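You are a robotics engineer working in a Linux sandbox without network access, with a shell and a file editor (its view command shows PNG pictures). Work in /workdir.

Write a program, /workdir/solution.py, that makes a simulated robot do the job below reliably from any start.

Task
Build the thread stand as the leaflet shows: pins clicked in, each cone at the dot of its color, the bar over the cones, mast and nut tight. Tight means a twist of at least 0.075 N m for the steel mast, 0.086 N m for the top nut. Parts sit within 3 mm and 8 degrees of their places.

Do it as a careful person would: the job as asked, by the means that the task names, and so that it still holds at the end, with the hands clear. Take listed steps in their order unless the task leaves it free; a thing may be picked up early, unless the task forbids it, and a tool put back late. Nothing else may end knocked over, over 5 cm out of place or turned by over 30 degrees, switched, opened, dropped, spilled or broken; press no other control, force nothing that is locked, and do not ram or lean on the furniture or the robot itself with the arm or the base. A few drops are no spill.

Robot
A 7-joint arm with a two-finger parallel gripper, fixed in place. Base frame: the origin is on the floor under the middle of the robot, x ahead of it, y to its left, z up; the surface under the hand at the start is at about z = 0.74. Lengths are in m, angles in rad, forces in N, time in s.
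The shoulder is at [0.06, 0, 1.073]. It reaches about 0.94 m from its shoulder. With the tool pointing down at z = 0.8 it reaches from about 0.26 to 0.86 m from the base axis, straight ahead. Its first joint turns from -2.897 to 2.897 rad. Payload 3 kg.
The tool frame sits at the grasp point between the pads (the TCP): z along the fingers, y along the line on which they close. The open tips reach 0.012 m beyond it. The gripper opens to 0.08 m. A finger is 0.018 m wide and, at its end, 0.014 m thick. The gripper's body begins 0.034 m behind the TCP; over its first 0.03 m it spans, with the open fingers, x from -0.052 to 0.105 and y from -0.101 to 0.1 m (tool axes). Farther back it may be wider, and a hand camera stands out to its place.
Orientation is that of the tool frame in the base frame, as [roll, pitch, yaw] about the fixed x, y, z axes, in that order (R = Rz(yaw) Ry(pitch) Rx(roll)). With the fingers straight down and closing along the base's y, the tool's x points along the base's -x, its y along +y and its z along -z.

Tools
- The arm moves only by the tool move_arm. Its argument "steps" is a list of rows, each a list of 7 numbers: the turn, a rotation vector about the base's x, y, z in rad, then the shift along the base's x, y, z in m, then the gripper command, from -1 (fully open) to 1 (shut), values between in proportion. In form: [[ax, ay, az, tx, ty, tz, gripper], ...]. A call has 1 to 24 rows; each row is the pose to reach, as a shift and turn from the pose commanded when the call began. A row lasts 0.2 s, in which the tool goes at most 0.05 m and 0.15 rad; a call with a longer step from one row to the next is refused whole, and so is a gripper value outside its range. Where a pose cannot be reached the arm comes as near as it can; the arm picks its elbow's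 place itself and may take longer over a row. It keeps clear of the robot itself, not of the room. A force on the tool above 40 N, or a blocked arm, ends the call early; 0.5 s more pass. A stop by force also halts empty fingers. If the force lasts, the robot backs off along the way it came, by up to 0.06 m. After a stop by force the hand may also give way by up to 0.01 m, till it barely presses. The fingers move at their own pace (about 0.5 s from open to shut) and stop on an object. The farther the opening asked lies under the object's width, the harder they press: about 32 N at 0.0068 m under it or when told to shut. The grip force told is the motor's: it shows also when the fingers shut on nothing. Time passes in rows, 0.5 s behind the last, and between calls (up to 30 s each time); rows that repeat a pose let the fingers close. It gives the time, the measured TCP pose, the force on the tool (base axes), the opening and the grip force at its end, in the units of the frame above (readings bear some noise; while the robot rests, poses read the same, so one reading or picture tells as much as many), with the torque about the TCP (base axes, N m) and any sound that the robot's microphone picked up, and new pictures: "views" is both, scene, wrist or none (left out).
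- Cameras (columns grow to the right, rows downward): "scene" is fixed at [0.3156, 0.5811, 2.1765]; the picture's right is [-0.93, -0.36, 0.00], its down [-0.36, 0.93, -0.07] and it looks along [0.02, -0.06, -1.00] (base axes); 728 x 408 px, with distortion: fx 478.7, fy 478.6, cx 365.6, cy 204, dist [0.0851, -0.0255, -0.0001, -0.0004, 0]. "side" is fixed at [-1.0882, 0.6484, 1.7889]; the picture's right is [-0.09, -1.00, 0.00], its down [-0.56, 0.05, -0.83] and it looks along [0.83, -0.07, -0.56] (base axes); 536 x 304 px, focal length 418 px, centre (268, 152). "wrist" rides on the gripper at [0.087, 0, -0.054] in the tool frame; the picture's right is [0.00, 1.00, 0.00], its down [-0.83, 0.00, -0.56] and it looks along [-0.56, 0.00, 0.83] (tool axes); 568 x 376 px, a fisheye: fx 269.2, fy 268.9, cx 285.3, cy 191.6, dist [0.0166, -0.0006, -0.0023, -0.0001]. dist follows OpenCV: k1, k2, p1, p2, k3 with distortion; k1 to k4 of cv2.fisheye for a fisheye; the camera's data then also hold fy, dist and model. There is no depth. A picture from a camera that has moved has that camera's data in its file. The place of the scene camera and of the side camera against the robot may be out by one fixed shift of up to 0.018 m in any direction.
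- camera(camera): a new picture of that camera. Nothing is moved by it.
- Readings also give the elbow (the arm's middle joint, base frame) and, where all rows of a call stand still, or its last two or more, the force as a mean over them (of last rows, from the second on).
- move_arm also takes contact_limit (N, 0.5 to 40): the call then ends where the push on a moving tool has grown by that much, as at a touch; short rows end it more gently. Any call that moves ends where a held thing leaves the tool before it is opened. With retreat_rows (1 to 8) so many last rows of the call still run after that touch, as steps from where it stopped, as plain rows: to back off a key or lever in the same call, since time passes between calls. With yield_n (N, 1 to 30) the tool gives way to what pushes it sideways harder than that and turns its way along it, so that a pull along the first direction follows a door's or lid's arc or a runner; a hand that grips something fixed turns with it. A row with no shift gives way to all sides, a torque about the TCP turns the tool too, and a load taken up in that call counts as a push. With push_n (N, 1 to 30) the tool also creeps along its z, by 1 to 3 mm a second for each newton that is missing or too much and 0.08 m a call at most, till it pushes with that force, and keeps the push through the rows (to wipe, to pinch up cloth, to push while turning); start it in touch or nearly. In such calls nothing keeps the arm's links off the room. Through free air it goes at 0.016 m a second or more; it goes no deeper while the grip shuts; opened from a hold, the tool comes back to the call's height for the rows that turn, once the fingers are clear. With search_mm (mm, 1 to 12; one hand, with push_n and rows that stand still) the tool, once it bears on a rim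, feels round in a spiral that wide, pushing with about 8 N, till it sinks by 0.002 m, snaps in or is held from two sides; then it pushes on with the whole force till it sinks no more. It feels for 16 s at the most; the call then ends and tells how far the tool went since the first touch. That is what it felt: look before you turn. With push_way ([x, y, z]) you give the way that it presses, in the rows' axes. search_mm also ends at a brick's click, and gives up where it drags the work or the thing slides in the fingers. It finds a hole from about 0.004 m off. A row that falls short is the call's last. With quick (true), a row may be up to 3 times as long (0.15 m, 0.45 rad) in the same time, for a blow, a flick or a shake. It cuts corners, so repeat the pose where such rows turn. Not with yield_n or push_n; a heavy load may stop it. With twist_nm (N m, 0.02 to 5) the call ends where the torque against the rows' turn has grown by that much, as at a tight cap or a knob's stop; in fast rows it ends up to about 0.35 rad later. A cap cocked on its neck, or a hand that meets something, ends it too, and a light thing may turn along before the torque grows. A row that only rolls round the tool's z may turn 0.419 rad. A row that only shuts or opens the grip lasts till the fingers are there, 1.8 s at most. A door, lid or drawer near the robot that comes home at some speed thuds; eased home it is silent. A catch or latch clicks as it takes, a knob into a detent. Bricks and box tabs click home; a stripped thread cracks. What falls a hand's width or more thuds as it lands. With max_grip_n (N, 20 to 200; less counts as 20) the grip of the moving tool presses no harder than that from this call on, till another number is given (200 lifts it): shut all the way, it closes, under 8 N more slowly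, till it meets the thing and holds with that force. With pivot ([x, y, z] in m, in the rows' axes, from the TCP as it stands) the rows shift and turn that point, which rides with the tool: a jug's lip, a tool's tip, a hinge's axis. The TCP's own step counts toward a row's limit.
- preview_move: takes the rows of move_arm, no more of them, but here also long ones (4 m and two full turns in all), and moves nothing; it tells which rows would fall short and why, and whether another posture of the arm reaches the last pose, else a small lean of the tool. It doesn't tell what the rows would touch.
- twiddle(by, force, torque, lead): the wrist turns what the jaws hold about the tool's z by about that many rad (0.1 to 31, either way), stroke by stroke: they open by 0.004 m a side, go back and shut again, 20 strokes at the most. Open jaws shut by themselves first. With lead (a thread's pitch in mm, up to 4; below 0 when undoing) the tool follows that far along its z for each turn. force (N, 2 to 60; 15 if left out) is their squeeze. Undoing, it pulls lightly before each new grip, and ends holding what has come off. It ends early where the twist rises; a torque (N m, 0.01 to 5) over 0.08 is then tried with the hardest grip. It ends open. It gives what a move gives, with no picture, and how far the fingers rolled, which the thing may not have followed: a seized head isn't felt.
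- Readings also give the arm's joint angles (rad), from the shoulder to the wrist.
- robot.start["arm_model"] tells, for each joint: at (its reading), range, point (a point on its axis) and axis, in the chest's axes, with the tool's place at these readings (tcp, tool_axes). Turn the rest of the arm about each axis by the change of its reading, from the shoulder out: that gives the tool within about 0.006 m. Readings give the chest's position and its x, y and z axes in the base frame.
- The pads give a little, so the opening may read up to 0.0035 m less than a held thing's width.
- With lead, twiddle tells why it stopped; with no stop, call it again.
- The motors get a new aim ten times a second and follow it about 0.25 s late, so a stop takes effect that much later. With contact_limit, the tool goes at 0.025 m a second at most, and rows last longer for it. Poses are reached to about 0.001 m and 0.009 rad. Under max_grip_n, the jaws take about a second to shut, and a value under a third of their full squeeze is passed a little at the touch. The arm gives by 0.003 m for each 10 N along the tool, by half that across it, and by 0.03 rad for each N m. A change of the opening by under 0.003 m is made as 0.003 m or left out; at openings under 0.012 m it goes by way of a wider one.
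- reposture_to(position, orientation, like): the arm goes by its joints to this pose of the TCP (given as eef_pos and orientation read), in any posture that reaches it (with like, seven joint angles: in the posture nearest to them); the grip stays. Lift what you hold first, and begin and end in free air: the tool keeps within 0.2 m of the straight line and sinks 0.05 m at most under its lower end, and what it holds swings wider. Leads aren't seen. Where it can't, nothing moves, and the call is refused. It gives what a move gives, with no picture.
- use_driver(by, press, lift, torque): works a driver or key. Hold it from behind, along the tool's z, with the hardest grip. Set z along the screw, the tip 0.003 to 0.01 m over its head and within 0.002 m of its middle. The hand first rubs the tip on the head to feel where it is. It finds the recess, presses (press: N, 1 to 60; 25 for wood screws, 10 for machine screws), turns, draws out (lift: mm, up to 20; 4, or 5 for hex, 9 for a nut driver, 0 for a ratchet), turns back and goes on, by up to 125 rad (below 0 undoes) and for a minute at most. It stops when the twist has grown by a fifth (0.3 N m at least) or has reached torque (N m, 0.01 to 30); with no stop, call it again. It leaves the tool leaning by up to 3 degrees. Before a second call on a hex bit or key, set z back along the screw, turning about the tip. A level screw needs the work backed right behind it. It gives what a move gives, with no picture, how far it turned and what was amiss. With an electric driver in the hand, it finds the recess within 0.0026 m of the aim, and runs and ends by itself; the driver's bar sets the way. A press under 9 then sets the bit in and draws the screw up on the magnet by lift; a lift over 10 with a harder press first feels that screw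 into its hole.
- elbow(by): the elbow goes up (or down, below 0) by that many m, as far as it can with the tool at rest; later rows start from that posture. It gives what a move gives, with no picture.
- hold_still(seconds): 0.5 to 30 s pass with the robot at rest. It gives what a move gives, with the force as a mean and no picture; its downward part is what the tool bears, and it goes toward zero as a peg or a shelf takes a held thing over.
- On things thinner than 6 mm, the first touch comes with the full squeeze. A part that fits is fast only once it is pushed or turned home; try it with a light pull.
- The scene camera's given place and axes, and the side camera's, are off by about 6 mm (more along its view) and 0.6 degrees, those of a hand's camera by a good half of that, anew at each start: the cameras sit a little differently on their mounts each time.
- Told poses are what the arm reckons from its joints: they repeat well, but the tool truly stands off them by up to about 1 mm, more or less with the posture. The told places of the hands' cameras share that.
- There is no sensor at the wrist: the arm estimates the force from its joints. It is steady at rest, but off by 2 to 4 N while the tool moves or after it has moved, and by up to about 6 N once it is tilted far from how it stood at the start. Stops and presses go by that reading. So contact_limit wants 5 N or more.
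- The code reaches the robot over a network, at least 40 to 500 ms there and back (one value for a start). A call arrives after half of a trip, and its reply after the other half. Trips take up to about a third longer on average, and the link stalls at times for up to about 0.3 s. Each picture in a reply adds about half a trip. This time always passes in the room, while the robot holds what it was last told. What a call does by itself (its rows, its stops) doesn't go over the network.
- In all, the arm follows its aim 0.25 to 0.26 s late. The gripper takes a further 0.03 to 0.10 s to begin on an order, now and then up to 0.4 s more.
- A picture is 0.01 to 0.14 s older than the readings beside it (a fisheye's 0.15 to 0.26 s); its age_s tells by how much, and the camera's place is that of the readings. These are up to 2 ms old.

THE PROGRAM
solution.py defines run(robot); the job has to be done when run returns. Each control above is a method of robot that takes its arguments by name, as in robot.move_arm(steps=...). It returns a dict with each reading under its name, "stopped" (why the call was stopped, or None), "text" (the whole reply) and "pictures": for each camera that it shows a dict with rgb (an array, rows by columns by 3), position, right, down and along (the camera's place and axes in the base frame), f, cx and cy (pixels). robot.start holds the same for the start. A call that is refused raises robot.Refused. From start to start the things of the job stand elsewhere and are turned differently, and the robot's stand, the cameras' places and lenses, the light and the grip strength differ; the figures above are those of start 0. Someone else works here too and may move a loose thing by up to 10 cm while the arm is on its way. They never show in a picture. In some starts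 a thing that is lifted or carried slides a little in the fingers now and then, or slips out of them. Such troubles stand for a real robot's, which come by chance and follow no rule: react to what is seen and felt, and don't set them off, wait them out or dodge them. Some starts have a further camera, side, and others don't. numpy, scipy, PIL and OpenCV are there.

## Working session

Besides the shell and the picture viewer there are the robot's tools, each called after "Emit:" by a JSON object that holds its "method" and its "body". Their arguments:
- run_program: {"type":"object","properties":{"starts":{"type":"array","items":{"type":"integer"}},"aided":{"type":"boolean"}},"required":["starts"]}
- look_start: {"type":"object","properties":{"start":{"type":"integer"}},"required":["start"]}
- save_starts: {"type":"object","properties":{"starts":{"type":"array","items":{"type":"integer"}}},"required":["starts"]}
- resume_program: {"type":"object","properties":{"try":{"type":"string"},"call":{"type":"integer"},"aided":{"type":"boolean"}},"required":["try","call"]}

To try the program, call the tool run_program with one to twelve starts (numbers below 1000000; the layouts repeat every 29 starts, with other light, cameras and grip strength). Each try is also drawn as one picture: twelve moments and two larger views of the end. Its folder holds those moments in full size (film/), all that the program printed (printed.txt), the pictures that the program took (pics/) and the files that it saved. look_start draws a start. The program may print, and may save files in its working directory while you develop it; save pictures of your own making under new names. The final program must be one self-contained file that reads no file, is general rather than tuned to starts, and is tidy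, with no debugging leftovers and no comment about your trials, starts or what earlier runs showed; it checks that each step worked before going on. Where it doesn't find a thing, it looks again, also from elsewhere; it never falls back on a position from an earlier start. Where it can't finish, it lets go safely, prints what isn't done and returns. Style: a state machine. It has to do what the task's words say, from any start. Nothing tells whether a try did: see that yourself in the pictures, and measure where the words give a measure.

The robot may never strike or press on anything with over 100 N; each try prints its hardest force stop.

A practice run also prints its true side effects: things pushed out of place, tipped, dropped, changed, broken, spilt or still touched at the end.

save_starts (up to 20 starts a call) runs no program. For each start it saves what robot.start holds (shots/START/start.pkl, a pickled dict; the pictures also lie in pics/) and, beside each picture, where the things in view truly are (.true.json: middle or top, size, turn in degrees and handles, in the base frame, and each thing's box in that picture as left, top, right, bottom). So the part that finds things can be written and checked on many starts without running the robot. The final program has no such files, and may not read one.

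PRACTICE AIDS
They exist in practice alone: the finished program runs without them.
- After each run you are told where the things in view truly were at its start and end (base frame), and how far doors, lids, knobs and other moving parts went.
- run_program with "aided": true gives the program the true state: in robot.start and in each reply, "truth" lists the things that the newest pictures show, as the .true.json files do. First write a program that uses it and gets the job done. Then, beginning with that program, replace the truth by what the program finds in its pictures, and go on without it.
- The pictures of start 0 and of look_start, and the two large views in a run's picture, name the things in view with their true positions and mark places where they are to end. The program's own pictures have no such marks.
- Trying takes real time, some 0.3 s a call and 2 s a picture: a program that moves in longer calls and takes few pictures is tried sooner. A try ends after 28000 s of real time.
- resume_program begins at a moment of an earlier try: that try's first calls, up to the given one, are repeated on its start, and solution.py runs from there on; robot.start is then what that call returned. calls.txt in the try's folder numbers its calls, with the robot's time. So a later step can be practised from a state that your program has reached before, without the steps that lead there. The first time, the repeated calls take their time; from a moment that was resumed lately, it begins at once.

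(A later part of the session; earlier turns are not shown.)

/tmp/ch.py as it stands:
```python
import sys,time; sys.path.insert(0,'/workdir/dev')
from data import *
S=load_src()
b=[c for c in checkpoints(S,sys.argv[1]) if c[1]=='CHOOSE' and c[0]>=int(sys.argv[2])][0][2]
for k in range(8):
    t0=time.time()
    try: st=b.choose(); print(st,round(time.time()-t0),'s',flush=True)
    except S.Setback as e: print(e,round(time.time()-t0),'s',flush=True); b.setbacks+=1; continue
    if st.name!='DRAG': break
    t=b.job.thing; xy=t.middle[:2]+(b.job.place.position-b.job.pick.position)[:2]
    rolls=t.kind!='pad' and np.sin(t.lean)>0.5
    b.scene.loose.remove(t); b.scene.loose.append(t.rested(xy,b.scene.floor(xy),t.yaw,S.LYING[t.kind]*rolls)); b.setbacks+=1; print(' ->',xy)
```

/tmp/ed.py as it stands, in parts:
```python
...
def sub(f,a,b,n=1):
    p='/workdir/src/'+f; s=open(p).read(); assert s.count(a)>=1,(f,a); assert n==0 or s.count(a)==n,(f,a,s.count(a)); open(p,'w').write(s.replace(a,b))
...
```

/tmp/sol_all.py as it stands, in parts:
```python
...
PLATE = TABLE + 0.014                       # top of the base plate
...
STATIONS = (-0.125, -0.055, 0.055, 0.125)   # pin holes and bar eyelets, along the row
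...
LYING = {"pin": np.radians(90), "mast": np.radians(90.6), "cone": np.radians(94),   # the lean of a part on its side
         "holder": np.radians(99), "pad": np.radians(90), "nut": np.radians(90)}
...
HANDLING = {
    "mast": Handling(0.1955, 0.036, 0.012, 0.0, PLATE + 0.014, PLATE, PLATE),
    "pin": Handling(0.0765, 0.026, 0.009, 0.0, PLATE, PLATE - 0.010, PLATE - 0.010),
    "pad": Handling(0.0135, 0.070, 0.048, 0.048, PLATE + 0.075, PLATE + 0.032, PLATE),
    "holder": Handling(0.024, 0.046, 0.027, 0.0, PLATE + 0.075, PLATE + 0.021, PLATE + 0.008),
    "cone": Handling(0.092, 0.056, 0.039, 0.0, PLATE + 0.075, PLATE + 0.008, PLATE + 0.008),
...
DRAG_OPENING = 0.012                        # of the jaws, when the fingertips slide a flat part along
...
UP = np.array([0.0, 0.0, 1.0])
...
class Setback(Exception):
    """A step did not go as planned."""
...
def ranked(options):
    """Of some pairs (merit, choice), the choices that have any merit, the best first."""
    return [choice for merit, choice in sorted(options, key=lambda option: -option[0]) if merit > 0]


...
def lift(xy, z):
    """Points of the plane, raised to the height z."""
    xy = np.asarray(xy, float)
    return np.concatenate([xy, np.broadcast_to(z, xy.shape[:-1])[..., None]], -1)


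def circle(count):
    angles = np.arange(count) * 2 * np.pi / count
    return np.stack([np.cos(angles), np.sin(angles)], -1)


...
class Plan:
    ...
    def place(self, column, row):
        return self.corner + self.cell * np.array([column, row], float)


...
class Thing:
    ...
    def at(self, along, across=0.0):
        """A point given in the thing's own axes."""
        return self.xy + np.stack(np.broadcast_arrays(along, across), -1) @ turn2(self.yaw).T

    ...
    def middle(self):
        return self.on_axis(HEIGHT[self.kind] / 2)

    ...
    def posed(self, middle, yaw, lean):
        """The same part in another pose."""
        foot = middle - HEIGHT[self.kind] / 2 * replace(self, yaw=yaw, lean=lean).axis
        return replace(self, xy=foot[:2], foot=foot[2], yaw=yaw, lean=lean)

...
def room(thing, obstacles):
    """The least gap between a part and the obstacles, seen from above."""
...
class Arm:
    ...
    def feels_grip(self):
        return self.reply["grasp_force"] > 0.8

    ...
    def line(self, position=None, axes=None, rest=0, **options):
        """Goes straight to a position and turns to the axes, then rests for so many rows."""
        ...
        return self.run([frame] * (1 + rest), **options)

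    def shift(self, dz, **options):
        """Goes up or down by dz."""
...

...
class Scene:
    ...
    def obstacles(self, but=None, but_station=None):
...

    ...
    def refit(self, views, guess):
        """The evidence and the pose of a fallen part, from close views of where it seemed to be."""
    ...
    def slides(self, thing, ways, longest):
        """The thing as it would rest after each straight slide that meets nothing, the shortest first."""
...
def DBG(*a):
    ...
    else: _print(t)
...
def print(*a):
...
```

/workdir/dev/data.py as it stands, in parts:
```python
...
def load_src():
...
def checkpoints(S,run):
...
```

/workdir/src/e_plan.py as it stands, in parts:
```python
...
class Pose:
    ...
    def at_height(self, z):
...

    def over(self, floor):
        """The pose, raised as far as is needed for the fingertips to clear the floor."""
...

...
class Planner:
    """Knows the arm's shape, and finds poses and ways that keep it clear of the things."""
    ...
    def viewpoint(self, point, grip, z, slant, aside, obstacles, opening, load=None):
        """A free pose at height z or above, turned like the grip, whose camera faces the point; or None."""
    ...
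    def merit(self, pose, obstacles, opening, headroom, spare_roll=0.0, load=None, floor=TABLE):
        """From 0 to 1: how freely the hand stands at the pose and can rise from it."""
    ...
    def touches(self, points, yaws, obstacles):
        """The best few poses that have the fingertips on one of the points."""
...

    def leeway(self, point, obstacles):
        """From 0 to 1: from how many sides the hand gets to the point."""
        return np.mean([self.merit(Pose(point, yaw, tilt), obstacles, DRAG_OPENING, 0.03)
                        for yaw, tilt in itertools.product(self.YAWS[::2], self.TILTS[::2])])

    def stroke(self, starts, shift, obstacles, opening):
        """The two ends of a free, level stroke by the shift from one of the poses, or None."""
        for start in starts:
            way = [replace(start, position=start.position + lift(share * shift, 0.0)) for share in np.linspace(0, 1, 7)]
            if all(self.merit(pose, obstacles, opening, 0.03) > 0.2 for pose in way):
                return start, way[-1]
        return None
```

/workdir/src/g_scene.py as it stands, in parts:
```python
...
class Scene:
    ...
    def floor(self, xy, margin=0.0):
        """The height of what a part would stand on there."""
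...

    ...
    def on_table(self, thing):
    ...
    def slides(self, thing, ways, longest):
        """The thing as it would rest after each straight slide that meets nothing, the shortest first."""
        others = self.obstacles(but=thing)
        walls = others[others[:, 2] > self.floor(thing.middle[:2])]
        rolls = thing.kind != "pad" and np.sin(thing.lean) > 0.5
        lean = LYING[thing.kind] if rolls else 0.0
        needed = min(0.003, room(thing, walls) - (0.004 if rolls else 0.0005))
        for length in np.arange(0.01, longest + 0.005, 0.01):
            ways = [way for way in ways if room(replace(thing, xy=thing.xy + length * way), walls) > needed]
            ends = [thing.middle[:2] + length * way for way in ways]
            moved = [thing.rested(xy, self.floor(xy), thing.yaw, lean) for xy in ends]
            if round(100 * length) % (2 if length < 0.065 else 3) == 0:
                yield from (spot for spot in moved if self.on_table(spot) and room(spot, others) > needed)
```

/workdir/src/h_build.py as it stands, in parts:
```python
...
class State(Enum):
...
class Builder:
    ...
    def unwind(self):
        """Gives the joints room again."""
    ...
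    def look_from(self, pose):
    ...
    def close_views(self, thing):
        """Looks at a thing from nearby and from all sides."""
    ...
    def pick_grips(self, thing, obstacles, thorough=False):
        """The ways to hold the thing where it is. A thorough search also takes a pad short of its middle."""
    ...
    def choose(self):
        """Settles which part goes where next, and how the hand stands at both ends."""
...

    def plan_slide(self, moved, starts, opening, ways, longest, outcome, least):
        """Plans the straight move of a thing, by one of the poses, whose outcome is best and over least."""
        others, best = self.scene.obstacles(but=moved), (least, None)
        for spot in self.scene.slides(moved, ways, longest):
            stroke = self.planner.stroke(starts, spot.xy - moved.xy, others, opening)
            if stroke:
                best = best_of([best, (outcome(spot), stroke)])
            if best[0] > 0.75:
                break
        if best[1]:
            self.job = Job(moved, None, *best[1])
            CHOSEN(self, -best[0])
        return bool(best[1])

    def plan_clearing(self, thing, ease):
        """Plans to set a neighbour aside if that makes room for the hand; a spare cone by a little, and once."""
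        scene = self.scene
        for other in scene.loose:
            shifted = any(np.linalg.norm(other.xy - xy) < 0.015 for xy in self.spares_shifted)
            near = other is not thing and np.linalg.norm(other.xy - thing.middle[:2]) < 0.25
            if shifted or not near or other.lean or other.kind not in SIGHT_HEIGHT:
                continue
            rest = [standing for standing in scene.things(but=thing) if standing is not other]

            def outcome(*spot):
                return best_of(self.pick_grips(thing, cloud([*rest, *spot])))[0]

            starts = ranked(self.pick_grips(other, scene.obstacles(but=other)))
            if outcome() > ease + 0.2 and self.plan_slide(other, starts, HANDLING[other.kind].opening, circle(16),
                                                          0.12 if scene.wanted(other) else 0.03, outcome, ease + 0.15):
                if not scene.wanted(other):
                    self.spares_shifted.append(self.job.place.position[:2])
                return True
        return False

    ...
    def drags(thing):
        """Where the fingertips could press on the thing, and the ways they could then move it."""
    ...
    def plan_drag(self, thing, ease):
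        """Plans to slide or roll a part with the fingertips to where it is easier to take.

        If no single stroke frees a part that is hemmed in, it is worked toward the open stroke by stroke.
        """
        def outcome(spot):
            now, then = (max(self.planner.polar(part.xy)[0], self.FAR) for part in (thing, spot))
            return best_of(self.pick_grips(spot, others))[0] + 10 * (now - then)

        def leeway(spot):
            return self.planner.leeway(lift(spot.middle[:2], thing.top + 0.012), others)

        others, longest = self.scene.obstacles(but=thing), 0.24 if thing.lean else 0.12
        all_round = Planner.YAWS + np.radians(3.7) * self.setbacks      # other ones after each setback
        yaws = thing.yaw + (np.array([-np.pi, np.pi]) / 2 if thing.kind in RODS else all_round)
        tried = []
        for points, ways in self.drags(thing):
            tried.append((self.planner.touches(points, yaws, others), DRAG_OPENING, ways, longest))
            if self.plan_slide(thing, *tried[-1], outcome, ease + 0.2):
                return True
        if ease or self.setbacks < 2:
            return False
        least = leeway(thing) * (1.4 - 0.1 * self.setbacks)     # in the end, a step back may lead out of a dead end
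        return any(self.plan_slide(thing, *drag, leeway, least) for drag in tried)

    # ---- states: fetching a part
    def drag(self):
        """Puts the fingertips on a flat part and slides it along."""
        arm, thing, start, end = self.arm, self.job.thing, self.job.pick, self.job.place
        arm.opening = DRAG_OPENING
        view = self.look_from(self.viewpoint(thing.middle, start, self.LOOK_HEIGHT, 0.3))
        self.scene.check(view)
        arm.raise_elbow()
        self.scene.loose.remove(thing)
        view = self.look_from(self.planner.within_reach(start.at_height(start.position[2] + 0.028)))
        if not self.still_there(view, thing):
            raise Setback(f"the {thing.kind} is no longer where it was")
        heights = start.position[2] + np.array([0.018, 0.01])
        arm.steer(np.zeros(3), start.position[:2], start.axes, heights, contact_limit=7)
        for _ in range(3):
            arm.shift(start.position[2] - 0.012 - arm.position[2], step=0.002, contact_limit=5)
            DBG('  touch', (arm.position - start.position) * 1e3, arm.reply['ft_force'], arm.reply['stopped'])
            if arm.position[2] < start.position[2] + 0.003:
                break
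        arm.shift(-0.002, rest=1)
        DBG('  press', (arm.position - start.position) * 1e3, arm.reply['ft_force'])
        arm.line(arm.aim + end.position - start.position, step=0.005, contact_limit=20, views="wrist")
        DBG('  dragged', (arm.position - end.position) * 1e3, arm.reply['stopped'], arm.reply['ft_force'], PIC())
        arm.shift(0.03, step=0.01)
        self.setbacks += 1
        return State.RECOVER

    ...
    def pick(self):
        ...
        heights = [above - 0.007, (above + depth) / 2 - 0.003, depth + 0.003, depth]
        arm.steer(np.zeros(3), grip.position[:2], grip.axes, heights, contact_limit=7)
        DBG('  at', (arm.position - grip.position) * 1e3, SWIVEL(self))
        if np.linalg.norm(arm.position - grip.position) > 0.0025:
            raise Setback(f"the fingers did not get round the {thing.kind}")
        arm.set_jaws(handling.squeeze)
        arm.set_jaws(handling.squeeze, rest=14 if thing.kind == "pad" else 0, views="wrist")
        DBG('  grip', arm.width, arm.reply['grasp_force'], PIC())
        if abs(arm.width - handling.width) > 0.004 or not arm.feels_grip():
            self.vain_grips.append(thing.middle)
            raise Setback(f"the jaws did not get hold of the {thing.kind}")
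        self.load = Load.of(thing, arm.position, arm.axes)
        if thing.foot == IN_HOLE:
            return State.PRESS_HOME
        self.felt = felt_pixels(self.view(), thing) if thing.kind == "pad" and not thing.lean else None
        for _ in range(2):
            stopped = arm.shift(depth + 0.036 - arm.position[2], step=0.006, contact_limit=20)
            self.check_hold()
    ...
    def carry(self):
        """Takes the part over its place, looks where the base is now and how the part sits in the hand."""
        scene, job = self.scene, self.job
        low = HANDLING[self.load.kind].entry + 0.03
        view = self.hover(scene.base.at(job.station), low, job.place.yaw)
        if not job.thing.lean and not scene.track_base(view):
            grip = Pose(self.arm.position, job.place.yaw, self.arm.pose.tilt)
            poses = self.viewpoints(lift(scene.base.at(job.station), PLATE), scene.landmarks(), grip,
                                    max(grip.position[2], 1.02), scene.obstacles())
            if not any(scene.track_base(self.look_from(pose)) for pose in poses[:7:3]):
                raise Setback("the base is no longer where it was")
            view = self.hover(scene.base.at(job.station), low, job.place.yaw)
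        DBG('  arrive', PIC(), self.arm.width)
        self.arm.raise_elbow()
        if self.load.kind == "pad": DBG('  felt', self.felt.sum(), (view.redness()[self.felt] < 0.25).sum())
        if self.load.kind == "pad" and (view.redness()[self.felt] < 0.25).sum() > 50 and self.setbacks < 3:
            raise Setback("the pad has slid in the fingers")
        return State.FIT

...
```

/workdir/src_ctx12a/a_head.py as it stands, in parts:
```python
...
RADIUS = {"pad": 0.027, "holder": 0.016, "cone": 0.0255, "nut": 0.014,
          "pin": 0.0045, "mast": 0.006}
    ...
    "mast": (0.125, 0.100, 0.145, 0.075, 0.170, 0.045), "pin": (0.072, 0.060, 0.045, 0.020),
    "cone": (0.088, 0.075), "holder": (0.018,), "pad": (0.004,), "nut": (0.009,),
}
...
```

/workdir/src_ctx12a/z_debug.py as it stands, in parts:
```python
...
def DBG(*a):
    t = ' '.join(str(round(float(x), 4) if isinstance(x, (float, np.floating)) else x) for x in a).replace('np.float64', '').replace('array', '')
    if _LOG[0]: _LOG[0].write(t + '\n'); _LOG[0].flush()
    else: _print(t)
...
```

View /workdir/v/a.png

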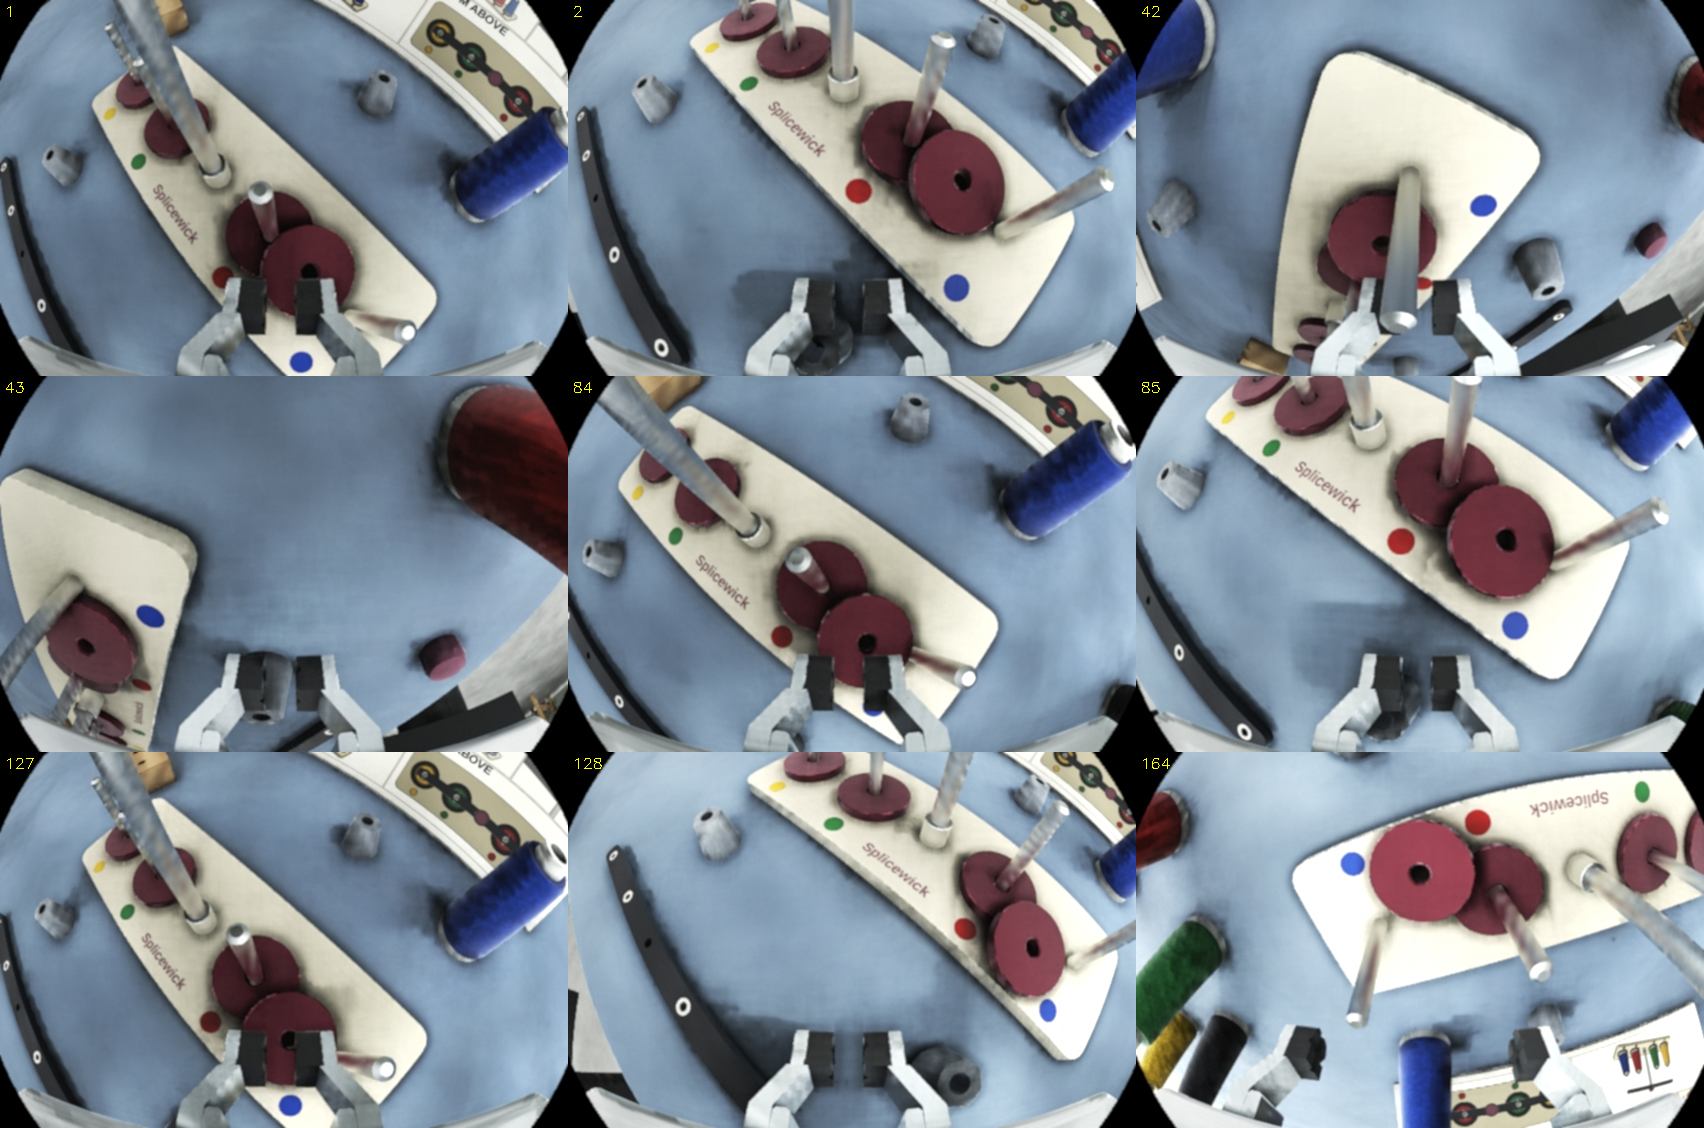

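```bash
cd /workdir && for b in 03 04 051 052 059; do cat runs/${b}*/printed.txt; done | grep -i "slip\|slid" | sort | uniq -c | sort -rn; ls -d runs/03* runs/04* runs/051* runs/052* runs/059* | wc -l; grep -A12 "pad has slid" runs/04*/debug.txt runs/05[28]*/debug.txt | grep -v "unwi\|unwo\|survey" | cut -c1-170 | head -70
```

```text
     18 carry: the pad has slid in the fingers
      7 carry: the mast slipped out of the fingers
      6 carry: the pin slipped out of the fingers
      4 fit: the pad slipped out of the fingers
      3 carry: the pad slipped out of the fingers
      3 carry: the nut slipped out of the fingers
      3 carry: the holder slipped out of the fingers
      3 carry: the cone slipped out of the fingers
      2 set_down: the pad slipped out of the fingers
      2 pick: the pin slipped out of the fingers
      2 pick: the pad slipped out of the fingers
      2 pick: the mast slipped out of the fingers
      2 pick: the cone slipped out of the fingers
      1 set_down: the holder slipped out of the fingers
      1 carry: the bar slipped out of the fingers
98
runs/040_start32/debug.txt:>>> c249/p74 carry: the pad has slid in the fingers
runs/040_start32/debug.txt-  base 2 [[0.0, 0.1], [0.1, 0.0]]
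runs/040_start32/debug.txt-  arrive c252/p75 0.0483
runs/040_start32/debug.txt-  felt 6840 639
runs/040_start32/debug.txt:>>> c253/p75 carry: the pad has slid in the fingers
runs/040_start32/debug.txt-   !! 254 move_arm left tool in touch move
runs/040_start32/debug.txt-   !! 254 move_arm thud stopped in row 9: the held thing left the tool; the commanded pose is now the measured one
runs/040_start32/debug.txt->>> c258/p75 set_down: the pad slipped out of the fingers
runs/040_start32/debug.txt-  sits [ 2.26 -7.56]
runs/040_start32/debug.txt-  seek pad [((0.38), [0.444, 0.339, 0.782]), ((0.38), [0.444, 0.339, 0.782]), ((0.36), [0.446, 0.314, 0.787])]
runs/040_start32/debug.txt-  refit 0.2418 ([0.4254, 0.318, 0.7821], ([327.92,  88.34]))
runs/040_start32/debug.txt-  close c306/p109
--
runs/040_start37/debug.txt:>>> c315/p109 carry: the pad has slid in the fingers
runs/040_start37/debug.txt-  base 1 [[0.3, 1.3]]
runs/040_start37/debug.txt-  arrive c318/p110 0.0483
runs/040_start37/debug.txt-  felt 5030 70
runs/040_start37/debug.txt:>>> c319/p110 carry: the pad has slid in the fingers
runs/040_start37/debug.txt-  over [-0.01 -0.27  3.16] swivel -5
runs/040_start37/debug.txt-  lowered [ 0.19 -0.27  1.16] 
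runs/040_start37/debug.txt-  seek pad [((0.65), [0.511, 0.445, 0.759]), ((0.65), [0.511, 0.445, 0.759]), ((0.43), [0.52, 0.439, 0.776])]
runs/040_start37/debug.txt-  refit 0.6239 ([0.512, 0.4452, 0.7597], ([93.53,  1.16]))
runs/040_start37/debug.txt-  close c375/p144
runs/040_start37/debug.txt-== pad 0.125 from [0.51 0.45] r 0.63 tilt 8/8 lean 0 merit 0.40 rel -15 -> 44 
runs/040_start37/debug.txt-  seen [0.56 0.05]
runs/040_start37/debug.txt-  redness 0.5393 12
runs/040_start37/debug.txt-  there True c380/p147
--
runs/040_start64/debug.txt:>>> c269/p90 carry: the pad has slid in the fingers
runs/040_start64/debug.txt-  base 3 [-0.06 -0.01  0.02]
runs/040_start64/debug.txt-  arrive c272/p91 0.0482
runs/040_start64/debug.txt-  felt 7272 156
runs/040_start64/debug.txt:>>> c273/p91 carry: the pad has slid in the fingers
runs/040_start64/debug.txt-  over [-0.05  0.18  3.61] swivel -1
runs/040_start64/debug.txt-  lowered [-0.25  0.38  0.81] 
runs/040_start64/debug.txt-== pad 0.125 from [0.34 0.5 ] r 0.57 tilt -30/-30 lean 0 merit 0.77 rel 120 -> -63 
runs/040_start64/debug.txt-  seen [-0.01 -0.7 ]
runs/040_start64/debug.txt-  redness 0.7472 12
runs/040_start64/debug.txt-  there True c323/p121
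runs/040_start64/debug.txt-  at [0.36 0.47 0.21] swivel 19
runs/040_start64/debug.txt-   !! 328 move_arm None stopped in row 2: the held thing left the tool; the commanded pose is now the measured one
runs/040_start64/debug.txt-  grip 0.0484 2.9 c330/p122
--
runs/048_start204/debug.txt:>>> c255/p76 carry: the pad has slid in the fingers
runs/048_start204/debug.txt-  base 4 [-0.08  0.06  0.01]
runs/048_start204/debug.txt-  arrive c258/p77 0.0483
runs/048_start204/debug.txt-  felt 8165 623
runs/048_start204/debug.txt:>>> c259/p77 carry: the pad has slid in the fingers
runs/048_start204/debug.txt-  over [-0.4   0.83  3.82] swivel -5
runs/048_start204/debug.txt-  lowered [-0.2   0.93 -0.28] 
runs/048_start204/debug.txt-== pad 0.125 from [0.26 0.41] r 0.46 tilt -25/-25 lean 0 merit 0.76 rel 55 -> -15 
runs/048_start204/debug.txt-  seen [-1.07 -0.07]
runs/048_start204/debug.txt-  redness 0.7315 12
runs/048_start204/debug.txt-  there True c305/p103
runs/048_start204/debug.txt-  at [-0.21  0.45  0.52] swivel 6
runs/048_start204/debug.txt-  grip 0.0486 2.2 c311/p104
runs/048_start204/debug.txt-  base 4 [-0.18 -0.2   0.  ]
--
runs/058_start313/debug.txt:>>> c254/p73 carry: the pad has slid in the fingers
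runs/058_start313/debug.txt-  base 3 [ 0.11 -0.05 -0.01]
runs/058_start313/debug.txt-  arrive c257/p74 0.048
runs/058_start313/debug.txt-  felt 7857 266
runs/058_start313/debug.txt:>>> c258/p74 carry: the pad has slid in the fingers
runs/058_start313/debug.txt-   !! 261 move_arm thud stopped in row 10: the held thing left the tool; the commanded pose is now the measured one
runs/058_start313/debug.txt->>> c262/p74 set_down: the pad slipped out of the fingers
runs/058_start313/debug.txt-  seek pad [((0.62), [0.368, 0.256, 0.755]), ((0.62), [0.368, 0.257, 0.754]), ((0.45), [0.38, 0.255, 0.771])]
runs/058_start313/debug.txt-  refit 0.5909 ([0.3674, 0.2575, 0.7531], ([-147.9 ,  162.29]))
runs/058_start313/debug.txt-  close c307/p107
runs/058_start313/debug.txt-== pad None from [0.37 0.26] r 0.40 tilt -45/-28 lean 18 merit 0.26 rel 7 -> 42 [0.17 0.51]
runs/058_start313/debug.txt-  there True c309/p108
```

```bash
cd /workdir && python3 - <<'E'
import sys; sys.path.insert(0,'/workdir/dev')
from ed import sub
sub('h_build.py','''            raise Setback("the pad has slid in the fingers")
''','''            print("carry: the pad has slid in the fingers, and is put back to be taken anew")
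            self.setbacks += 1
            return State.SET_DOWN
''')
sub('h_build.py','''    def plan_slide(self, moved, starts, opening, ways, longest, outcome, least):
        """Plans the straight move of a thing, by one of the poses, whose outcome is best and over least."""
        others, best = self.scene.obstacles(but=moved), (least, None)
        for spot in self.scene.slides(moved, ways, longest):
            stroke = self.planner.stroke(starts, spot.xy - moved.xy, others, opening)
''','''    def plan_slide(self, moved, moves, opening, longest, outcome, least):
        """Plans the one of a thing's straight moves (poses of the hand, ways) whose outcome is best and over least."""
        others, best = self.scene.obstacles(but=moved), (least, None)
        options = ((starts, spot) for starts, ways in moves for spot in self.scene.slides(moved, ways, longest))
        for starts, spot in options:
            stroke = self.planner.stroke(starts, spot.middle - moved.middle, others, opening)
''')
sub('h_build.py','''            starts = ranked(self.pick_grips(other, scene.obstacles(but=other)))
            if outcome() > ease + 0.2 and self.plan_slide(other, starts, HANDLING[other.kind].opening, circle(16),
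''','''            moves = [(ranked(self.pick_grips(other, scene.obstacles(but=other))), circle(16))]
            if outcome() > ease + 0.2 and self.plan_slide(other, moves, HANDLING[other.kind].opening,
''')
sub('h_build.py','''        tried = []
        for points, ways in self.drags(thing):
            tried.append((self.planner.touches(points, yaws, others), DRAG_OPENING, ways, longest))
            if self.plan_slide(thing, *tried[-1], outcome, ease + 0.2):
                return True
        if ease or self.setbacks < 2:
            return False
        least = leeway(thing) * (1.4 - 0.1 * self.setbacks)     # in the end, a step back may lead out of a dead end
        return any(self.plan_slide(thing, *drag, leeway, least) for drag in tried)
''','''        moves = []
        for points, ways in self.drags(thing):
            moves.append((self.planner.touches(points, yaws, others), ways))
            if self.plan_slide(thing, moves[-1:], DRAG_OPENING, longest, outcome, ease + 0.2):
                return True
        least = leeway(thing) * (1.4 - 0.1 * self.setbacks)     # in the end, a step back may lead out of a dead end
        return not ease and self.setbacks > 1 and self.plan_slide(thing, moves, DRAG_OPENING, longest, leeway, least)
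''')
sub('e_plan.py','''        """The two ends of a free, level stroke by the shift from one of the poses, or None."""
        for start in starts:
            way = [replace(start, position=start.position + lift(share * shift, 0.0)) for share in np.linspace(0, 1, 7)]
            if all(self.merit(pose, obstacles, opening, 0.03) > 0.2 for pose in way):
                return start, way[-1]
''','''        """The two ends of a free, level stroke from one of the poses, with room to sink by the shift; or None."""
        for start in starts:
            way = [replace(start, position=start.position + step) for step in np.linspace(0, lift(shift[:2], 0.0), 7)]
            sunk = way[-1].at_height(start.position[2] + min(shift[2], 0.0))
            if all(self.merit(pose, obstacles, opening, 0.03) > 0.2 for pose in (sunk, *way)):
                return start, way[-1]
''')
sub('h_build.py','''        arm.line(arm.aim + end.position - start.position, step=0.005, contact_limit=20, views="wrist")
''','''        if thing.kind == "pad" and thing.top > PLATE:       # the hand has to follow it down from what it lies on
            arm.line(arm.aim + end.position - start.position, step=0.002, push_n=6, push_way=[0, 0, -1])
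        else:
            arm.line(arm.aim + end.position - start.position, step=0.005, contact_limit=20)
''')
E
cat > /tmp/exp_drag.py <<'E'

def EXPERIMENT(b):
    def truth():
        v = b.look_from(b.viewpoint(np.array([0.58, 0.24, 0.76]), Pose(None, 0.5), 1.05, 0.3))
        T = [t for t in b.arm.reply['truth'] if t['name'] in ('felt pad', 'cone holder', 'thread stand base')]
        DBG('truth', [(t['name'][:6], t['centre']) for t in T])
    for k in range(3):
        st = b.choose()
        if st is not State.DRAG: break
        t = b.job.thing
        b.drag(); b.arm.opening = 0.08; b.unwind(); truth()
        P = [np.array(t['centre']) for t in b.arm.reply['truth'] if t['name'] == 'felt pad']
        p = max(P, key=lambda p: min(np.linalg.norm(p[:2] - b.scene.base.at(x)) for x in STATIONS))
        g = t.posed(p, t.yaw, t.lean)
        e, f = b.scene.refit(b.close_views(g), g); b.scene.loose.append(f)
E
python3 dev/resume.py 059_start400 378 CHOOSE /tmp/exp_drag.py; (timeout 200 python3 /tmp/ch.py 058_start303 1020 > /tmp/o2 2>&1 &)
```

```text
2759 solution.py
resume at call 378 CHOOSE
```

Emit:
{"method": "resume_program", "body": {"try": "059_start400", "call": 378, "aided": true}}

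```text
start 400: the program crashed; ended at 1230 s after 0 calls; force stops 0; side effects: none; picture: runs/062_start400/film.png
truly, at the start (base frame, m): thread stand base middle [0.533, 0.32, 0.754], turned -46.0 degrees; felt pad middle [0.242, 0.585, 0.744], turned 54.0 degrees; cone holder middle [0.378, 0.333, 0.756], turned -125.0 degrees; yellow thread cone middle [0.865, 0.033, 0.796], turned 28.0 degrees; felt pad middle [0.295, 0.481, 0.744], turned -57.0 degrees; cone holder middle [0.657, 0.401, 0.756], turned 28.0 degrees; green thread cone middle [0.706, 0.09, 0.796], turned -25.0 degrees; felt pad middle [0.167, 0.509, 0.744], turned -71.0 degrees; cone holder middle [0.64, -0.085, 0.756], turned 135.0 degrees; red thread cone middle [0.611, 0.047, 0.796], turned 145.0 degrees; felt pad middle [0.251, 0.416, 0.744], turned -46.0 degrees; cone holder middle [0.527, 0.18, 0.756], turned 134.0 degrees; blue thread cone middle [0.737, 0.315, 0.796], turned -169.0 degrees; thread guide bar middle [0.343, 0.247, 0.745], turned 135.0 degrees; spool pin middle [0.426, 0.525, 0.788], turned -59.0 degrees; spool pin middle [0.404, 0.561, 0.788], turned -59.0 degrees
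truly, at the end (base frame, m): thread stand base middle [0.533, 0.32, 0.754], turned -46.0 degrees; felt pad middle [0.571, 0.28, 0.758], turned 138.0 degrees; cone holder middle [0.378, 0.333, 0.756], turned -125.0 degrees; yellow thread cone middle [0.865, 0.033, 0.796], turned 28.0 degrees; felt pad middle [0.495, 0.36, 0.758], turned -23.0 degrees; cone holder middle [0.657, 0.401, 0.756], turned 28.0 degrees; green thread cone middle [0.706, 0.09, 0.796], turned -25.0 degrees; felt pad middle [0.447, 0.411, 0.758], turned -88.0 degrees; cone holder middle [0.64, -0.085, 0.756], turned 135.0 degrees; red thread cone middle [0.611, 0.047, 0.796], turned 145.0 degrees; felt pad middle [0.593, 0.257, 0.764], turned -116.0 degrees; cone holder middle [0.527, 0.18, 0.756], turned 134.0 degrees; blue thread cone middle [0.737, 0.315, 0.796], turned -169.0 degrees; thread guide bar middle [0.343, 0.247, 0.745], turned 135.0 degrees; spool pin middle [0.571, 0.28, 0.787], turned 16.0 degrees; spool pin middle [0.447, 0.411, 0.787], turned -75.0 degrees
Traceback (most recent call last):
  File "solution.py", line 2741, in run
    try: _run(robot)
         ~~~~^^^^^^^
  File "solution.py", line 2751, in _run
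    if 'EXPERIMENT' in globals(): return EXPERIMENT(b)
                                         ~~~~~~~~~~^^^
  File "solution.py", line 2770, in EXPERIMENT
    st = b.choose()
  File "solution.py", line 2040, in choose
    raise Setback(f"no {kind} is to be seen")
<run_path>.Setback: no pad is to be seen
```

```bash
cd /workdir; cat /tmp/o2; grep -v "unwi\|unwo\|^survey" $(ls -d runs/* | tail -1)/debug.txt | cut -c1-350
```

```text
== cone None from [0.83 0.32] r 0.84 tilt -45/-45 lean 94 merit -0.04 rel -145 -> -149 [0.77 0.35]
State.DRAG 4 s
 -> [0.76 0.34]
== cone None from [0.8 0.3] r 0.80 tilt 16/16 lean 94 merit -0.11 rel 59 -> 57 [0.79 0.32]
State.DRAG 9 s
 -> [0.79 0.31]
== cone None from [0.82 0.27] r 0.81 tilt -12/-12 lean 94 merit -0.11 rel 165 -> 160 [0.78 0.33]
State.DRAG 9 s
 -> [0.78 0.33]
== cone None from [0.81 0.28] r 0.80 tilt 20/20 lean 94 merit -0.13 rel 48 -> 45 [0.79 0.32]
State.DRAG 9 s
 -> [0.79 0.31]
== cone None from [0.82 0.27] r 0.81 tilt -12/-12 lean 94 merit -0.13 rel 163 -> 158 [0.78 0.33]
State.DRAG 9 s
 -> [0.78 0.33]
== cone None from [0.81 0.28] r 0.80 tilt 12/12 lean 94 merit -0.13 rel 55 -> 52 [0.79 0.32]
State.DRAG 10 s
 -> [0.79 0.31]
== cone None from [0.82 0.27] r 0.81 tilt -12/-12 lean 94 merit -0.13 rel 160 -> 155 [0.78 0.33]
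State.DRAG 9 s
 -> [0.78 0.33]
== cone None from [0.81 0.28] r 0.80 tilt 16/16 lean 94 merit -0.13 rel 53 -> 50 [0.79 0.32]
State.DRAG 9 s
 -> [0.79 0.31]
```

```bash
cd /workdir && python3 - <<'E'
import sys; sys.path.insert(0,'/workdir/dev')
from ed import sub
sub('h_build.py','''self.planner.stroke(starts, spot.middle - moved.middle, others, opening)''','''self.planner.stroke(starts, (spot.middle - moved.middle)[:2], spot.top, others, opening)''')
sub('e_plan.py','''    def stroke(self, starts, shift, obstacles, opening):
        """The two ends of a free, level stroke from one of the poses, with room to sink by the shift; or None."""
        for start in starts:
            way = [replace(start, position=start.position + step) for step in np.linspace(0, lift(shift[:2], 0.0), 7)]
            sunk = way[-1].at_height(start.position[2] + min(shift[2], 0.0))
''','''    def stroke(self, starts, shift, top, obstacles, opening):
        """The ends of a free, level stroke from one of the poses, with room for the tips to sink to top; or None."""
        for start in starts:
            way = [replace(start, position=start.position + step) for step in np.linspace(0, lift(shift, 0.0), 7)]
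            sunk = way[-1].at_height(min(start.position[2], start.at_height(top).over(top).position[2]))
''')
sub('a_head.py','''"cone": (0.088, 0.075), "holder"''','''"cone": (0.088, 0.075, 0.055, 0.030), "holder"''')
sub('h_build.py','''        if abs(arm.width - handling.width) > 0.004 or not arm.feels_grip():
''','''        widest = 2 * RADIUS[thing.kind] if thing.lean else handling.width
        if not handling.width - 0.004 < arm.width < widest + 0.004 or not arm.feels_grip():
''')
E
sed -i 's/range(8)/range(int(sys.argv[3]))/' /tmp/ch.py; (python3 /tmp/ch.py 059_start400 0 1 > /tmp/o1 2>&1 &  python3 /tmp/ch.py 058_start303 1020 5 > /tmp/o2 2>&1; wait); cat /tmp/o1 /tmp/o2
```

```text
no pad is to be seen 88 s
== cone None from [0.83 0.32] r 0.84 tilt -45/-45 lean 94 merit -0.04 rel -145 -> -149 [0.77 0.35]
State.DRAG 4 s
 -> [0.76 0.34]
== cone None from [0.8 0.3] r 0.80 tilt 16/16 lean 94 merit -0.11 rel 59 -> 57 [0.79 0.32]
State.DRAG 11 s
 -> [0.79 0.31]
== cone None from [0.82 0.27] r 0.81 tilt -12/-12 lean 94 merit -0.11 rel 165 -> 160 [0.78 0.33]
State.DRAG 10 s
 -> [0.78 0.33]
== cone None from [0.81 0.28] r 0.80 tilt 20/20 lean 94 merit -0.13 rel 48 -> 45 [0.79 0.32]
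State.DRAG 11 s
 -> [0.79 0.31]
== cone None from [0.82 0.27] r 0.81 tilt -12/-12 lean 94 merit -0.13 rel 163 -> 158 [0.78 0.33]
State.DRAG 10 s
 -> [0.78 0.33]
```

```bash
cd /workdir && python3 - <<'E'
import sys; sys.path.insert(0,'/workdir/dev')
from ed import sub
sub('e_plan.py','''    def leeway(self, point, obstacles):
        """From 0 to 1: from how many sides the hand gets to the point."""
        return np.mean([self.merit(Pose(point, yaw, tilt), obstacles, DRAG_OPENING, 0.03)
                        for yaw, tilt in itertools.product(self.YAWS[::2], self.TILTS[::2])])
''','''    def leeway(self, thing, obstacles):
        """From 0 to 1: how much room the open hand has over the thing."""
        yaws = thing.yaw + self.YAWS[::18 if np.sin(thing.lean) > 0.7 else 3]
        return np.mean([self.merit(Pose(thing.middle + rise * UP, yaw, tilt), obstacles, HANDLING[thing.kind].opening, 0)
                        for rise, yaw, tilt in itertools.product((0.015, 0.04, 0.07, 0.11), yaws, self.TILTS[::2])])
''')
sub('h_build.py','''        def leeway(spot):
            return self.planner.leeway(lift(spot.middle[:2], thing.top + 0.012), others)
''','''        def leeway(spot):
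            return self.planner.leeway(spot, others)
''')
E
(python3 /tmp/ch.py 059_start400 0 2 > /tmp/o1 2>&1 &  python3 /tmp/ch.py 058_start303 1020 6 > /tmp/o2 2>&1; wait); cat /tmp/o1 /tmp/o2
```

```text
no pad is to be seen 91 s
no pad is to be seen 93 s
== cone None from [0.83 0.32] r 0.84 tilt -45/-45 lean 94 merit -0.14 rel -145 -> -149 [0.77 0.35]
State.DRAG 5 s
 -> [0.76 0.34]
== cone None from [0.8 0.3] r 0.80 tilt -30/-30 lean 94 merit -0.19 rel 149 -> 142 [0.74 0.38]
State.DRAG 9 s
 -> [0.74 0.38]
== cone None from [0.77 0.33] r 0.79 tilt -30/-30 lean 94 merit -0.18 rel 150 -> 147 [0.75 0.36]
State.DRAG 9 s
 -> [0.75 0.36]
== cone None from [0.79 0.32] r 0.79 tilt -8/-8 lean 94 merit -0.23 rel -35 -> -42 [0.72 0.4 ]
State.DRAG 13 s
 -> [0.73 0.39]
== cone None from [0.76 0.35] r 0.78 tilt -8/-8 lean 94 merit -0.20 rel -34 -> -40 [0.71 0.41]
State.DRAG 11 s
 -> [0.72 0.41]
== cone None from [0.75 0.36] r 0.78 tilt 8/8 lean 94 merit -0.23 rel 138 -> 135 [0.72 0.4 ]
State.DRAG 11 s
 -> [0.73 0.39]
```

```bash
cd /workdir && python3 - <<'E'
import sys; sys.path.insert(0,'/workdir/dev')
from ed import sub
sub('e_plan.py','''    def leeway(self, thing, obstacles):
        """From 0 to 1: how much room the open hand has over the thing."""
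        yaws = thing.yaw + self.YAWS[::18 if np.sin(thing.lean) > 0.7 else 3]
        return np.mean([self.merit(Pose(thing.middle + rise * UP, yaw, tilt), obstacles, HANDLING[thing.kind].opening, 0)
                        for rise, yaw, tilt in itertools.product((0.015, 0.04, 0.07, 0.11), yaws, self.TILTS[::2])])
''','''    def leeway(self, xy, obstacles):
        """From 0 to 1: how much room the hand has, low over this place."""
        return np.mean([self.merit(Pose(lift(xy, PLATE + rise), yaw, tilt), obstacles, DRAG_OPENING, 0.0)
                        for rise, yaw, tilt in itertools.product((0.025, 0.045), self.YAWS[::2], self.TILTS[::2])])
''')
sub('h_build.py','''            return self.planner.leeway(spot, others)
''','''            return self.planner.leeway(spot.middle[:2], others)
''')
E
cat > /tmp/c400b.py <<'E'
import sys,time; sys.path.insert(0,'/workdir/dev')
from data import *
S=load_src()
b=checkpoints(S,'059_start400')[0][2]; b.planner.daring=0.001
t=[t for t in b.scene.loose if t.lean][0]
others=b.scene.obstacles(but=t)
for points,ways in b.drags(t)[2:]:
    T=b.planner.touches(points,S.Planner.YAWS,others)
    print([(p.position.round(3).tolist(),round(np.degrees(p.yaw)),round(np.degrees(p.tilt)),round(b.planner.merit(p,others,S.DRAG_OPENING,0.03),2)) for p in T[:16]])
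    for spot in b.scene.slides(t,ways,0.12):
        sh=(spot.middle-t.middle)[:2]
        print('  ',spot.middle.round(3).tolist(),[bool(b.planner.stroke(T,sh,z,others,S.DRAG_OPENING)) for z in (1,spot.top)],b.planner.leeway(spot.xy,others))
E
python3 /tmp/c400b.py | sed 's/np.float64//g'
```

```text
[([0.588, 0.235, 0.779], 150, 0, (0.34)), ([0.583, 0.238, 0.781], 150, 0, (0.32)), ([0.59, 0.233, 0.781], 150, -4, (0.31)), ([0.612, 0.266, 0.784], 30, -30, (0.31)), ([0.578, 0.236, 0.785], 270, -55, (0.35)), ([0.613, 0.266, 0.784], 20, -35, (0.27)), ([0.609, 0.27, 0.785], 30, -30, (0.25)), ([0.605, 0.274, 0.787], 30, -30, (0.25)), ([0.616, 0.262, 0.782], 20, -40, (0.24)), ([0.614, 0.26, 0.782], 30, -30, (0.21)), ([0.582, 0.235, 0.783], 260, -45, (0.2)), ([0.575, 0.27, 0.791], 110, 26, (0.18)), ([0.615, 0.261, 0.782], 20, -35, (0.18)), ([0.61, 0.271, 0.785], 20, -35, (0.18)), ([0.578, 0.239, 0.785], 260, -45, (0.18))]
   [0.636, 0.299, 0.744] [False, False] 0.01506599896092328
   [0.551, 0.214, 0.744] [True, False] 0.07335320523194708
   [0.617, 0.201, 0.758] [False, False] 0.02992747178975404
   [0.684, 0.257, 0.744] [False, False] 0.008019598924940027
   [0.677, 0.291, 0.744] [False, False] 0.0012844583978990083
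   [0.657, 0.32, 0.744] [False, False] 0.005539188830855698
   [0.559, 0.174, 0.744] [False, False] 0.11990693326403008
   [0.594, 0.167, 0.744] [False, False] 0.0977625359769515
   [0.628, 0.174, 0.744] [False, False] 0.06330491596886534
   [0.714, 0.257, 0.744] [False, False] 0.03791325456384367
   [0.704, 0.303, 0.744] [False, False] 0.0
   [0.678, 0.342, 0.744] [False, False] 0.013581046588181803
   [0.548, 0.146, 0.744] [False, False] 0.16123409540900038
   [0.594, 0.137, 0.744] [False, False] 0.06900595540077664
   [0.64, 0.146, 0.744] [False, False] 0.04116684299887946
   [0.704, 0.211, 0.744] [False, False] 0.11472984311459423
```

```bash
cd /workdir && python3 - <<'E'
import sys; sys.path.insert(0,'/workdir/dev')
from ed import sub
sub('g_scene.py','''        others = self.obstacles(but=thing)
        walls = others[others[:, 2] > self.floor(thing.middle[:2])]
        rolls = thing.kind != "pad" and np.sin(thing.lean) > 0.5
        lean = LYING[thing.kind] if rolls else 0.0
        needed = min(0.003, room(thing, walls) - (0.004 if rolls else 0.0005))
''','''        def walls(part):
            return others[others[:, 2] > self.floor(part.middle[:2])]

        others = self.obstacles(but=thing)
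        rolls = thing.kind != "pad" and np.sin(thing.lean) > 0.5
        lean = LYING[thing.kind] if rolls else 0.0
        needed = min(0.003, room(thing, walls(thing)) - (0.004 if rolls else 0.0005))
''')
sub('g_scene.py','''xy=thing.xy + length * way), walls) > needed]''','''xy=thing.xy + length * way), walls(thing)) > needed]''')
sub('g_scene.py','''self.on_table(spot) and room(spot, others) > needed)''','''self.on_table(spot) and room(spot, walls(spot)) > needed)''')
E
python3 dev/resume.py 059_start400 378 CHOOSE /tmp/exp_drag.py; (timeout 200 python3 /tmp/ch.py 058_start303 1020 5 > /tmp/o2 2>&1 &)
```

```text
2762 solution.py
resume at call 378 CHOOSE
```

Emit:
{"method": "resume_program", "body": {"try": "059_start400", "call": 378, "aided": true}}

```text
start 400: the program ran to its end; ended at 1535 s after 70 calls; force stops 0; side effects: none; picture: runs/063_start400/film.png
truly, at the start (base frame, m): thread stand base middle [0.533, 0.32, 0.754], turned -46.0 degrees; felt pad middle [0.242, 0.585, 0.744], turned 54.0 degrees; cone holder middle [0.378, 0.333, 0.756], turned -125.0 degrees; yellow thread cone middle [0.865, 0.033, 0.796], turned 28.0 degrees; felt pad middle [0.295, 0.481, 0.744], turned -57.0 degrees; cone holder middle [0.657, 0.401, 0.756], turned 28.0 degrees; green thread cone middle [0.706, 0.09, 0.796], turned -25.0 degrees; felt pad middle [0.167, 0.509, 0.744], turned -71.0 degrees; cone holder middle [0.64, -0.085, 0.756], turned 135.0 degrees; red thread cone middle [0.611, 0.047, 0.796], turned 145.0 degrees; felt pad middle [0.251, 0.416, 0.744], turned -46.0 degrees; cone holder middle [0.527, 0.18, 0.756], turned 134.0 degrees; blue thread cone middle [0.737, 0.315, 0.796], turned -169.0 degrees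; thread guide bar middle [0.343, 0.247, 0.745], turned 135.0 degrees; spool pin middle [0.426, 0.525, 0.788], turned -59.0 degrees; spool pin middle [0.404, 0.561, 0.788], turned -59.0 degrees
truly, at the end (base frame, m): thread stand base middle [0.533, 0.32, 0.754], turned -46.0 degrees; felt pad middle [0.571, 0.28, 0.758], turned 135.0 degrees; cone holder middle [0.378, 0.333, 0.756], turned -125.0 degrees; yellow thread cone middle [0.865, 0.033, 0.796], turned 28.0 degrees; felt pad middle [0.495, 0.36, 0.758], turned -23.0 degrees; cone holder middle [0.657, 0.401, 0.756], turned 28.0 degrees; green thread cone middle [0.706, 0.09, 0.796], turned -25.0 degrees; felt pad middle [0.447, 0.411, 0.758], turned -88.0 degrees; cone holder middle [0.64, -0.085, 0.756], turned 135.0 degrees; red thread cone middle [0.611, 0.047, 0.796], turned 145.0 degrees; felt pad middle [0.588, 0.23, 0.758], turned -115.0 degrees; cone holder middle [0.523, 0.176, 0.756], turned 134.0 degrees; blue thread cone middle [0.737, 0.315, 0.796], turned -169.0 degrees; thread guide bar middle [0.343, 0.247, 0.745], turned 135.0 degrees; spool pin middle [0.571, 0.279, 0.787], turned 16.0 degrees; spool pin middle [0.447, 0.411, 0.787], turned -75.0 degrees
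```

```bash
cd /workdir; cat /tmp/o2; grep -v "unwi\|unwo\|^survey" $(ls -d runs/* | tail -1)/debug.txt | cut -c1-350
```

```text
no cone is to be seen 10 s
== cone None from [0.83 0.32] r 0.84 tilt 26/26 lean 94 merit -0.06 rel 38 -> 35 [0.76 0.34]
State.DRAG 9 s
 -> [0.75 0.33]
== cone None from [0.78 0.29] r 0.78 tilt -30/-30 lean 94 merit -0.17 rel 143 -> 140 [0.76 0.32]
State.DRAG 16 s
 -> [0.76 0.32]
== cone None from [0.79 0.27] r 0.78 tilt 20/20 lean 94 merit -0.17 rel 88 -> 87 [0.78 0.29]
State.DRAG 14 s
 -> [0.78 0.28]
== cone None from [0.82 0.24] r 0.79 tilt 8/8 lean 94 merit 0.07 rel -71 -> 42 [0.74 0.22]
State.PICK 1 s
== pad None from [0.59 0.26] r 0.59 tilt -55/-55 lean 17 merit -0.37 rel -115 -> -113 [0.55 0.21]
   ** short c379/p0 [ -92.15 -208.27  -33.4 ] [-0.06  0.42 -0.36] 21 time_s: 1265.1 eef_pos: [0.6813, 0.219, 1.1202] orientation: [2.585, -0.71, 2.487] ft_force: [0.3, -0.7, -0.2] moment: [0.25, 0.12, 0.04] gripper_widt
  touch [ 0.45  0.38 -4.98] [1.4, -2.0, 1.1] stopped in row 10: the force on the tool changed by as much as was asked; the commanded pose now lies on the row's line, as far along as the tool got
  press [-0.05  0.18 -5.78] [1.0, -2.0, 2.9]
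  dragged [  0.44   1.37 -16.38] None [3.0, 0.0, 5.6] c392/p2
truth [('thread', [0.533, 0.32, 0.754]), ('felt p', [0.571, 0.281, 0.758]), ('cone h', [0.378, 0.333, 0.756]), ('felt p', [0.495, 0.36, 0.758]), ('cone h', [0.657, 0.401, 0.756]), ('felt p', [0.447, 0.411, 0.758]), ('cone h', [0.64, -0.085, 0.756]), ('felt p', [0.593, 0.256, 0.764]), ('cone h', [0.523, 0.176, 0.756])]
  refit 0.4319 ([0.593, 0.2563, 0.7658], ([-55.94,  16.44]))
== pad None from [0.59 0.26] r 0.59 tilt 0/0 lean 16 merit -0.43 rel 129 -> 134 [0.58 0.2 ]
  touch [ 0.64 -0.6   2.33] [0.8, -2.9, 2.5] stopped in row 7: the force on the tool changed by as much as was asked; the commanded pose now lies on the row's line, as far along as the tool got
  press [ 0.54 -0.2   1.33] [0.8, -2.9, 4.9]
  dragged [ 0.05 -0.24 -2.67] None [1.1, 1.5, 6.0] c412/p9
truth [('thread', [0.533, 0.32, 0.754]), ('felt p', [0.571, 0.279, 0.758]), ('cone h', [0.378, 0.333, 0.756]), ('felt p', [0.495, 0.36, 0.758]), ('cone h', [0.657, 0.401, 0.756]), ('felt p', [0.447, 0.411, 0.758]), ('cone h', [0.64, -0.085, 0.756]), ('felt p', [0.587, 0.235, 0.762]), ('cone h', [0.523, 0.176, 0.756])]
  refit 0.6427 ([0.5872, 0.2354, 0.7649], ([130.9 , 167.41]))
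== pad None from [0.59 0.24] r 0.58 tilt -40/-40 lean 13 merit -0.79 rel -128 -> -126 [0.59 0.21]
  touch [ 0.09  0.04 -3.35] [2.6, -0.9, -1.7] stopped in row 9: the force on the tool changed by as much as was asked; the commanded pose now lies on the row's line, as far along as the tool got
  press [ 0.19 -0.16 -3.85] [1.7, -1.5, 2.1]
  dragged [ 0.04 -0.38 -7.15] None [0.2, -3.6, 1.8] c435/p16
truth [('thread', [0.533, 0.32, 0.754]), ('felt p', [0.571, 0.28, 0.758]), ('cone h', [0.378, 0.333, 0.756]), ('felt p', [0.495, 0.36, 0.758]), ('cone h', [0.657, 0.401, 0.756]), ('felt p', [0.447, 0.411, 0.758]), ('cone h', [0.64, -0.085, 0.756]), ('felt p', [0.588, 0.23, 0.758]), ('cone h', [0.523, 0.176, 0.756])]
  refit 0.5544 ([0.5891, 0.2306, 0.7603], ([151.67, 172.03]))
```

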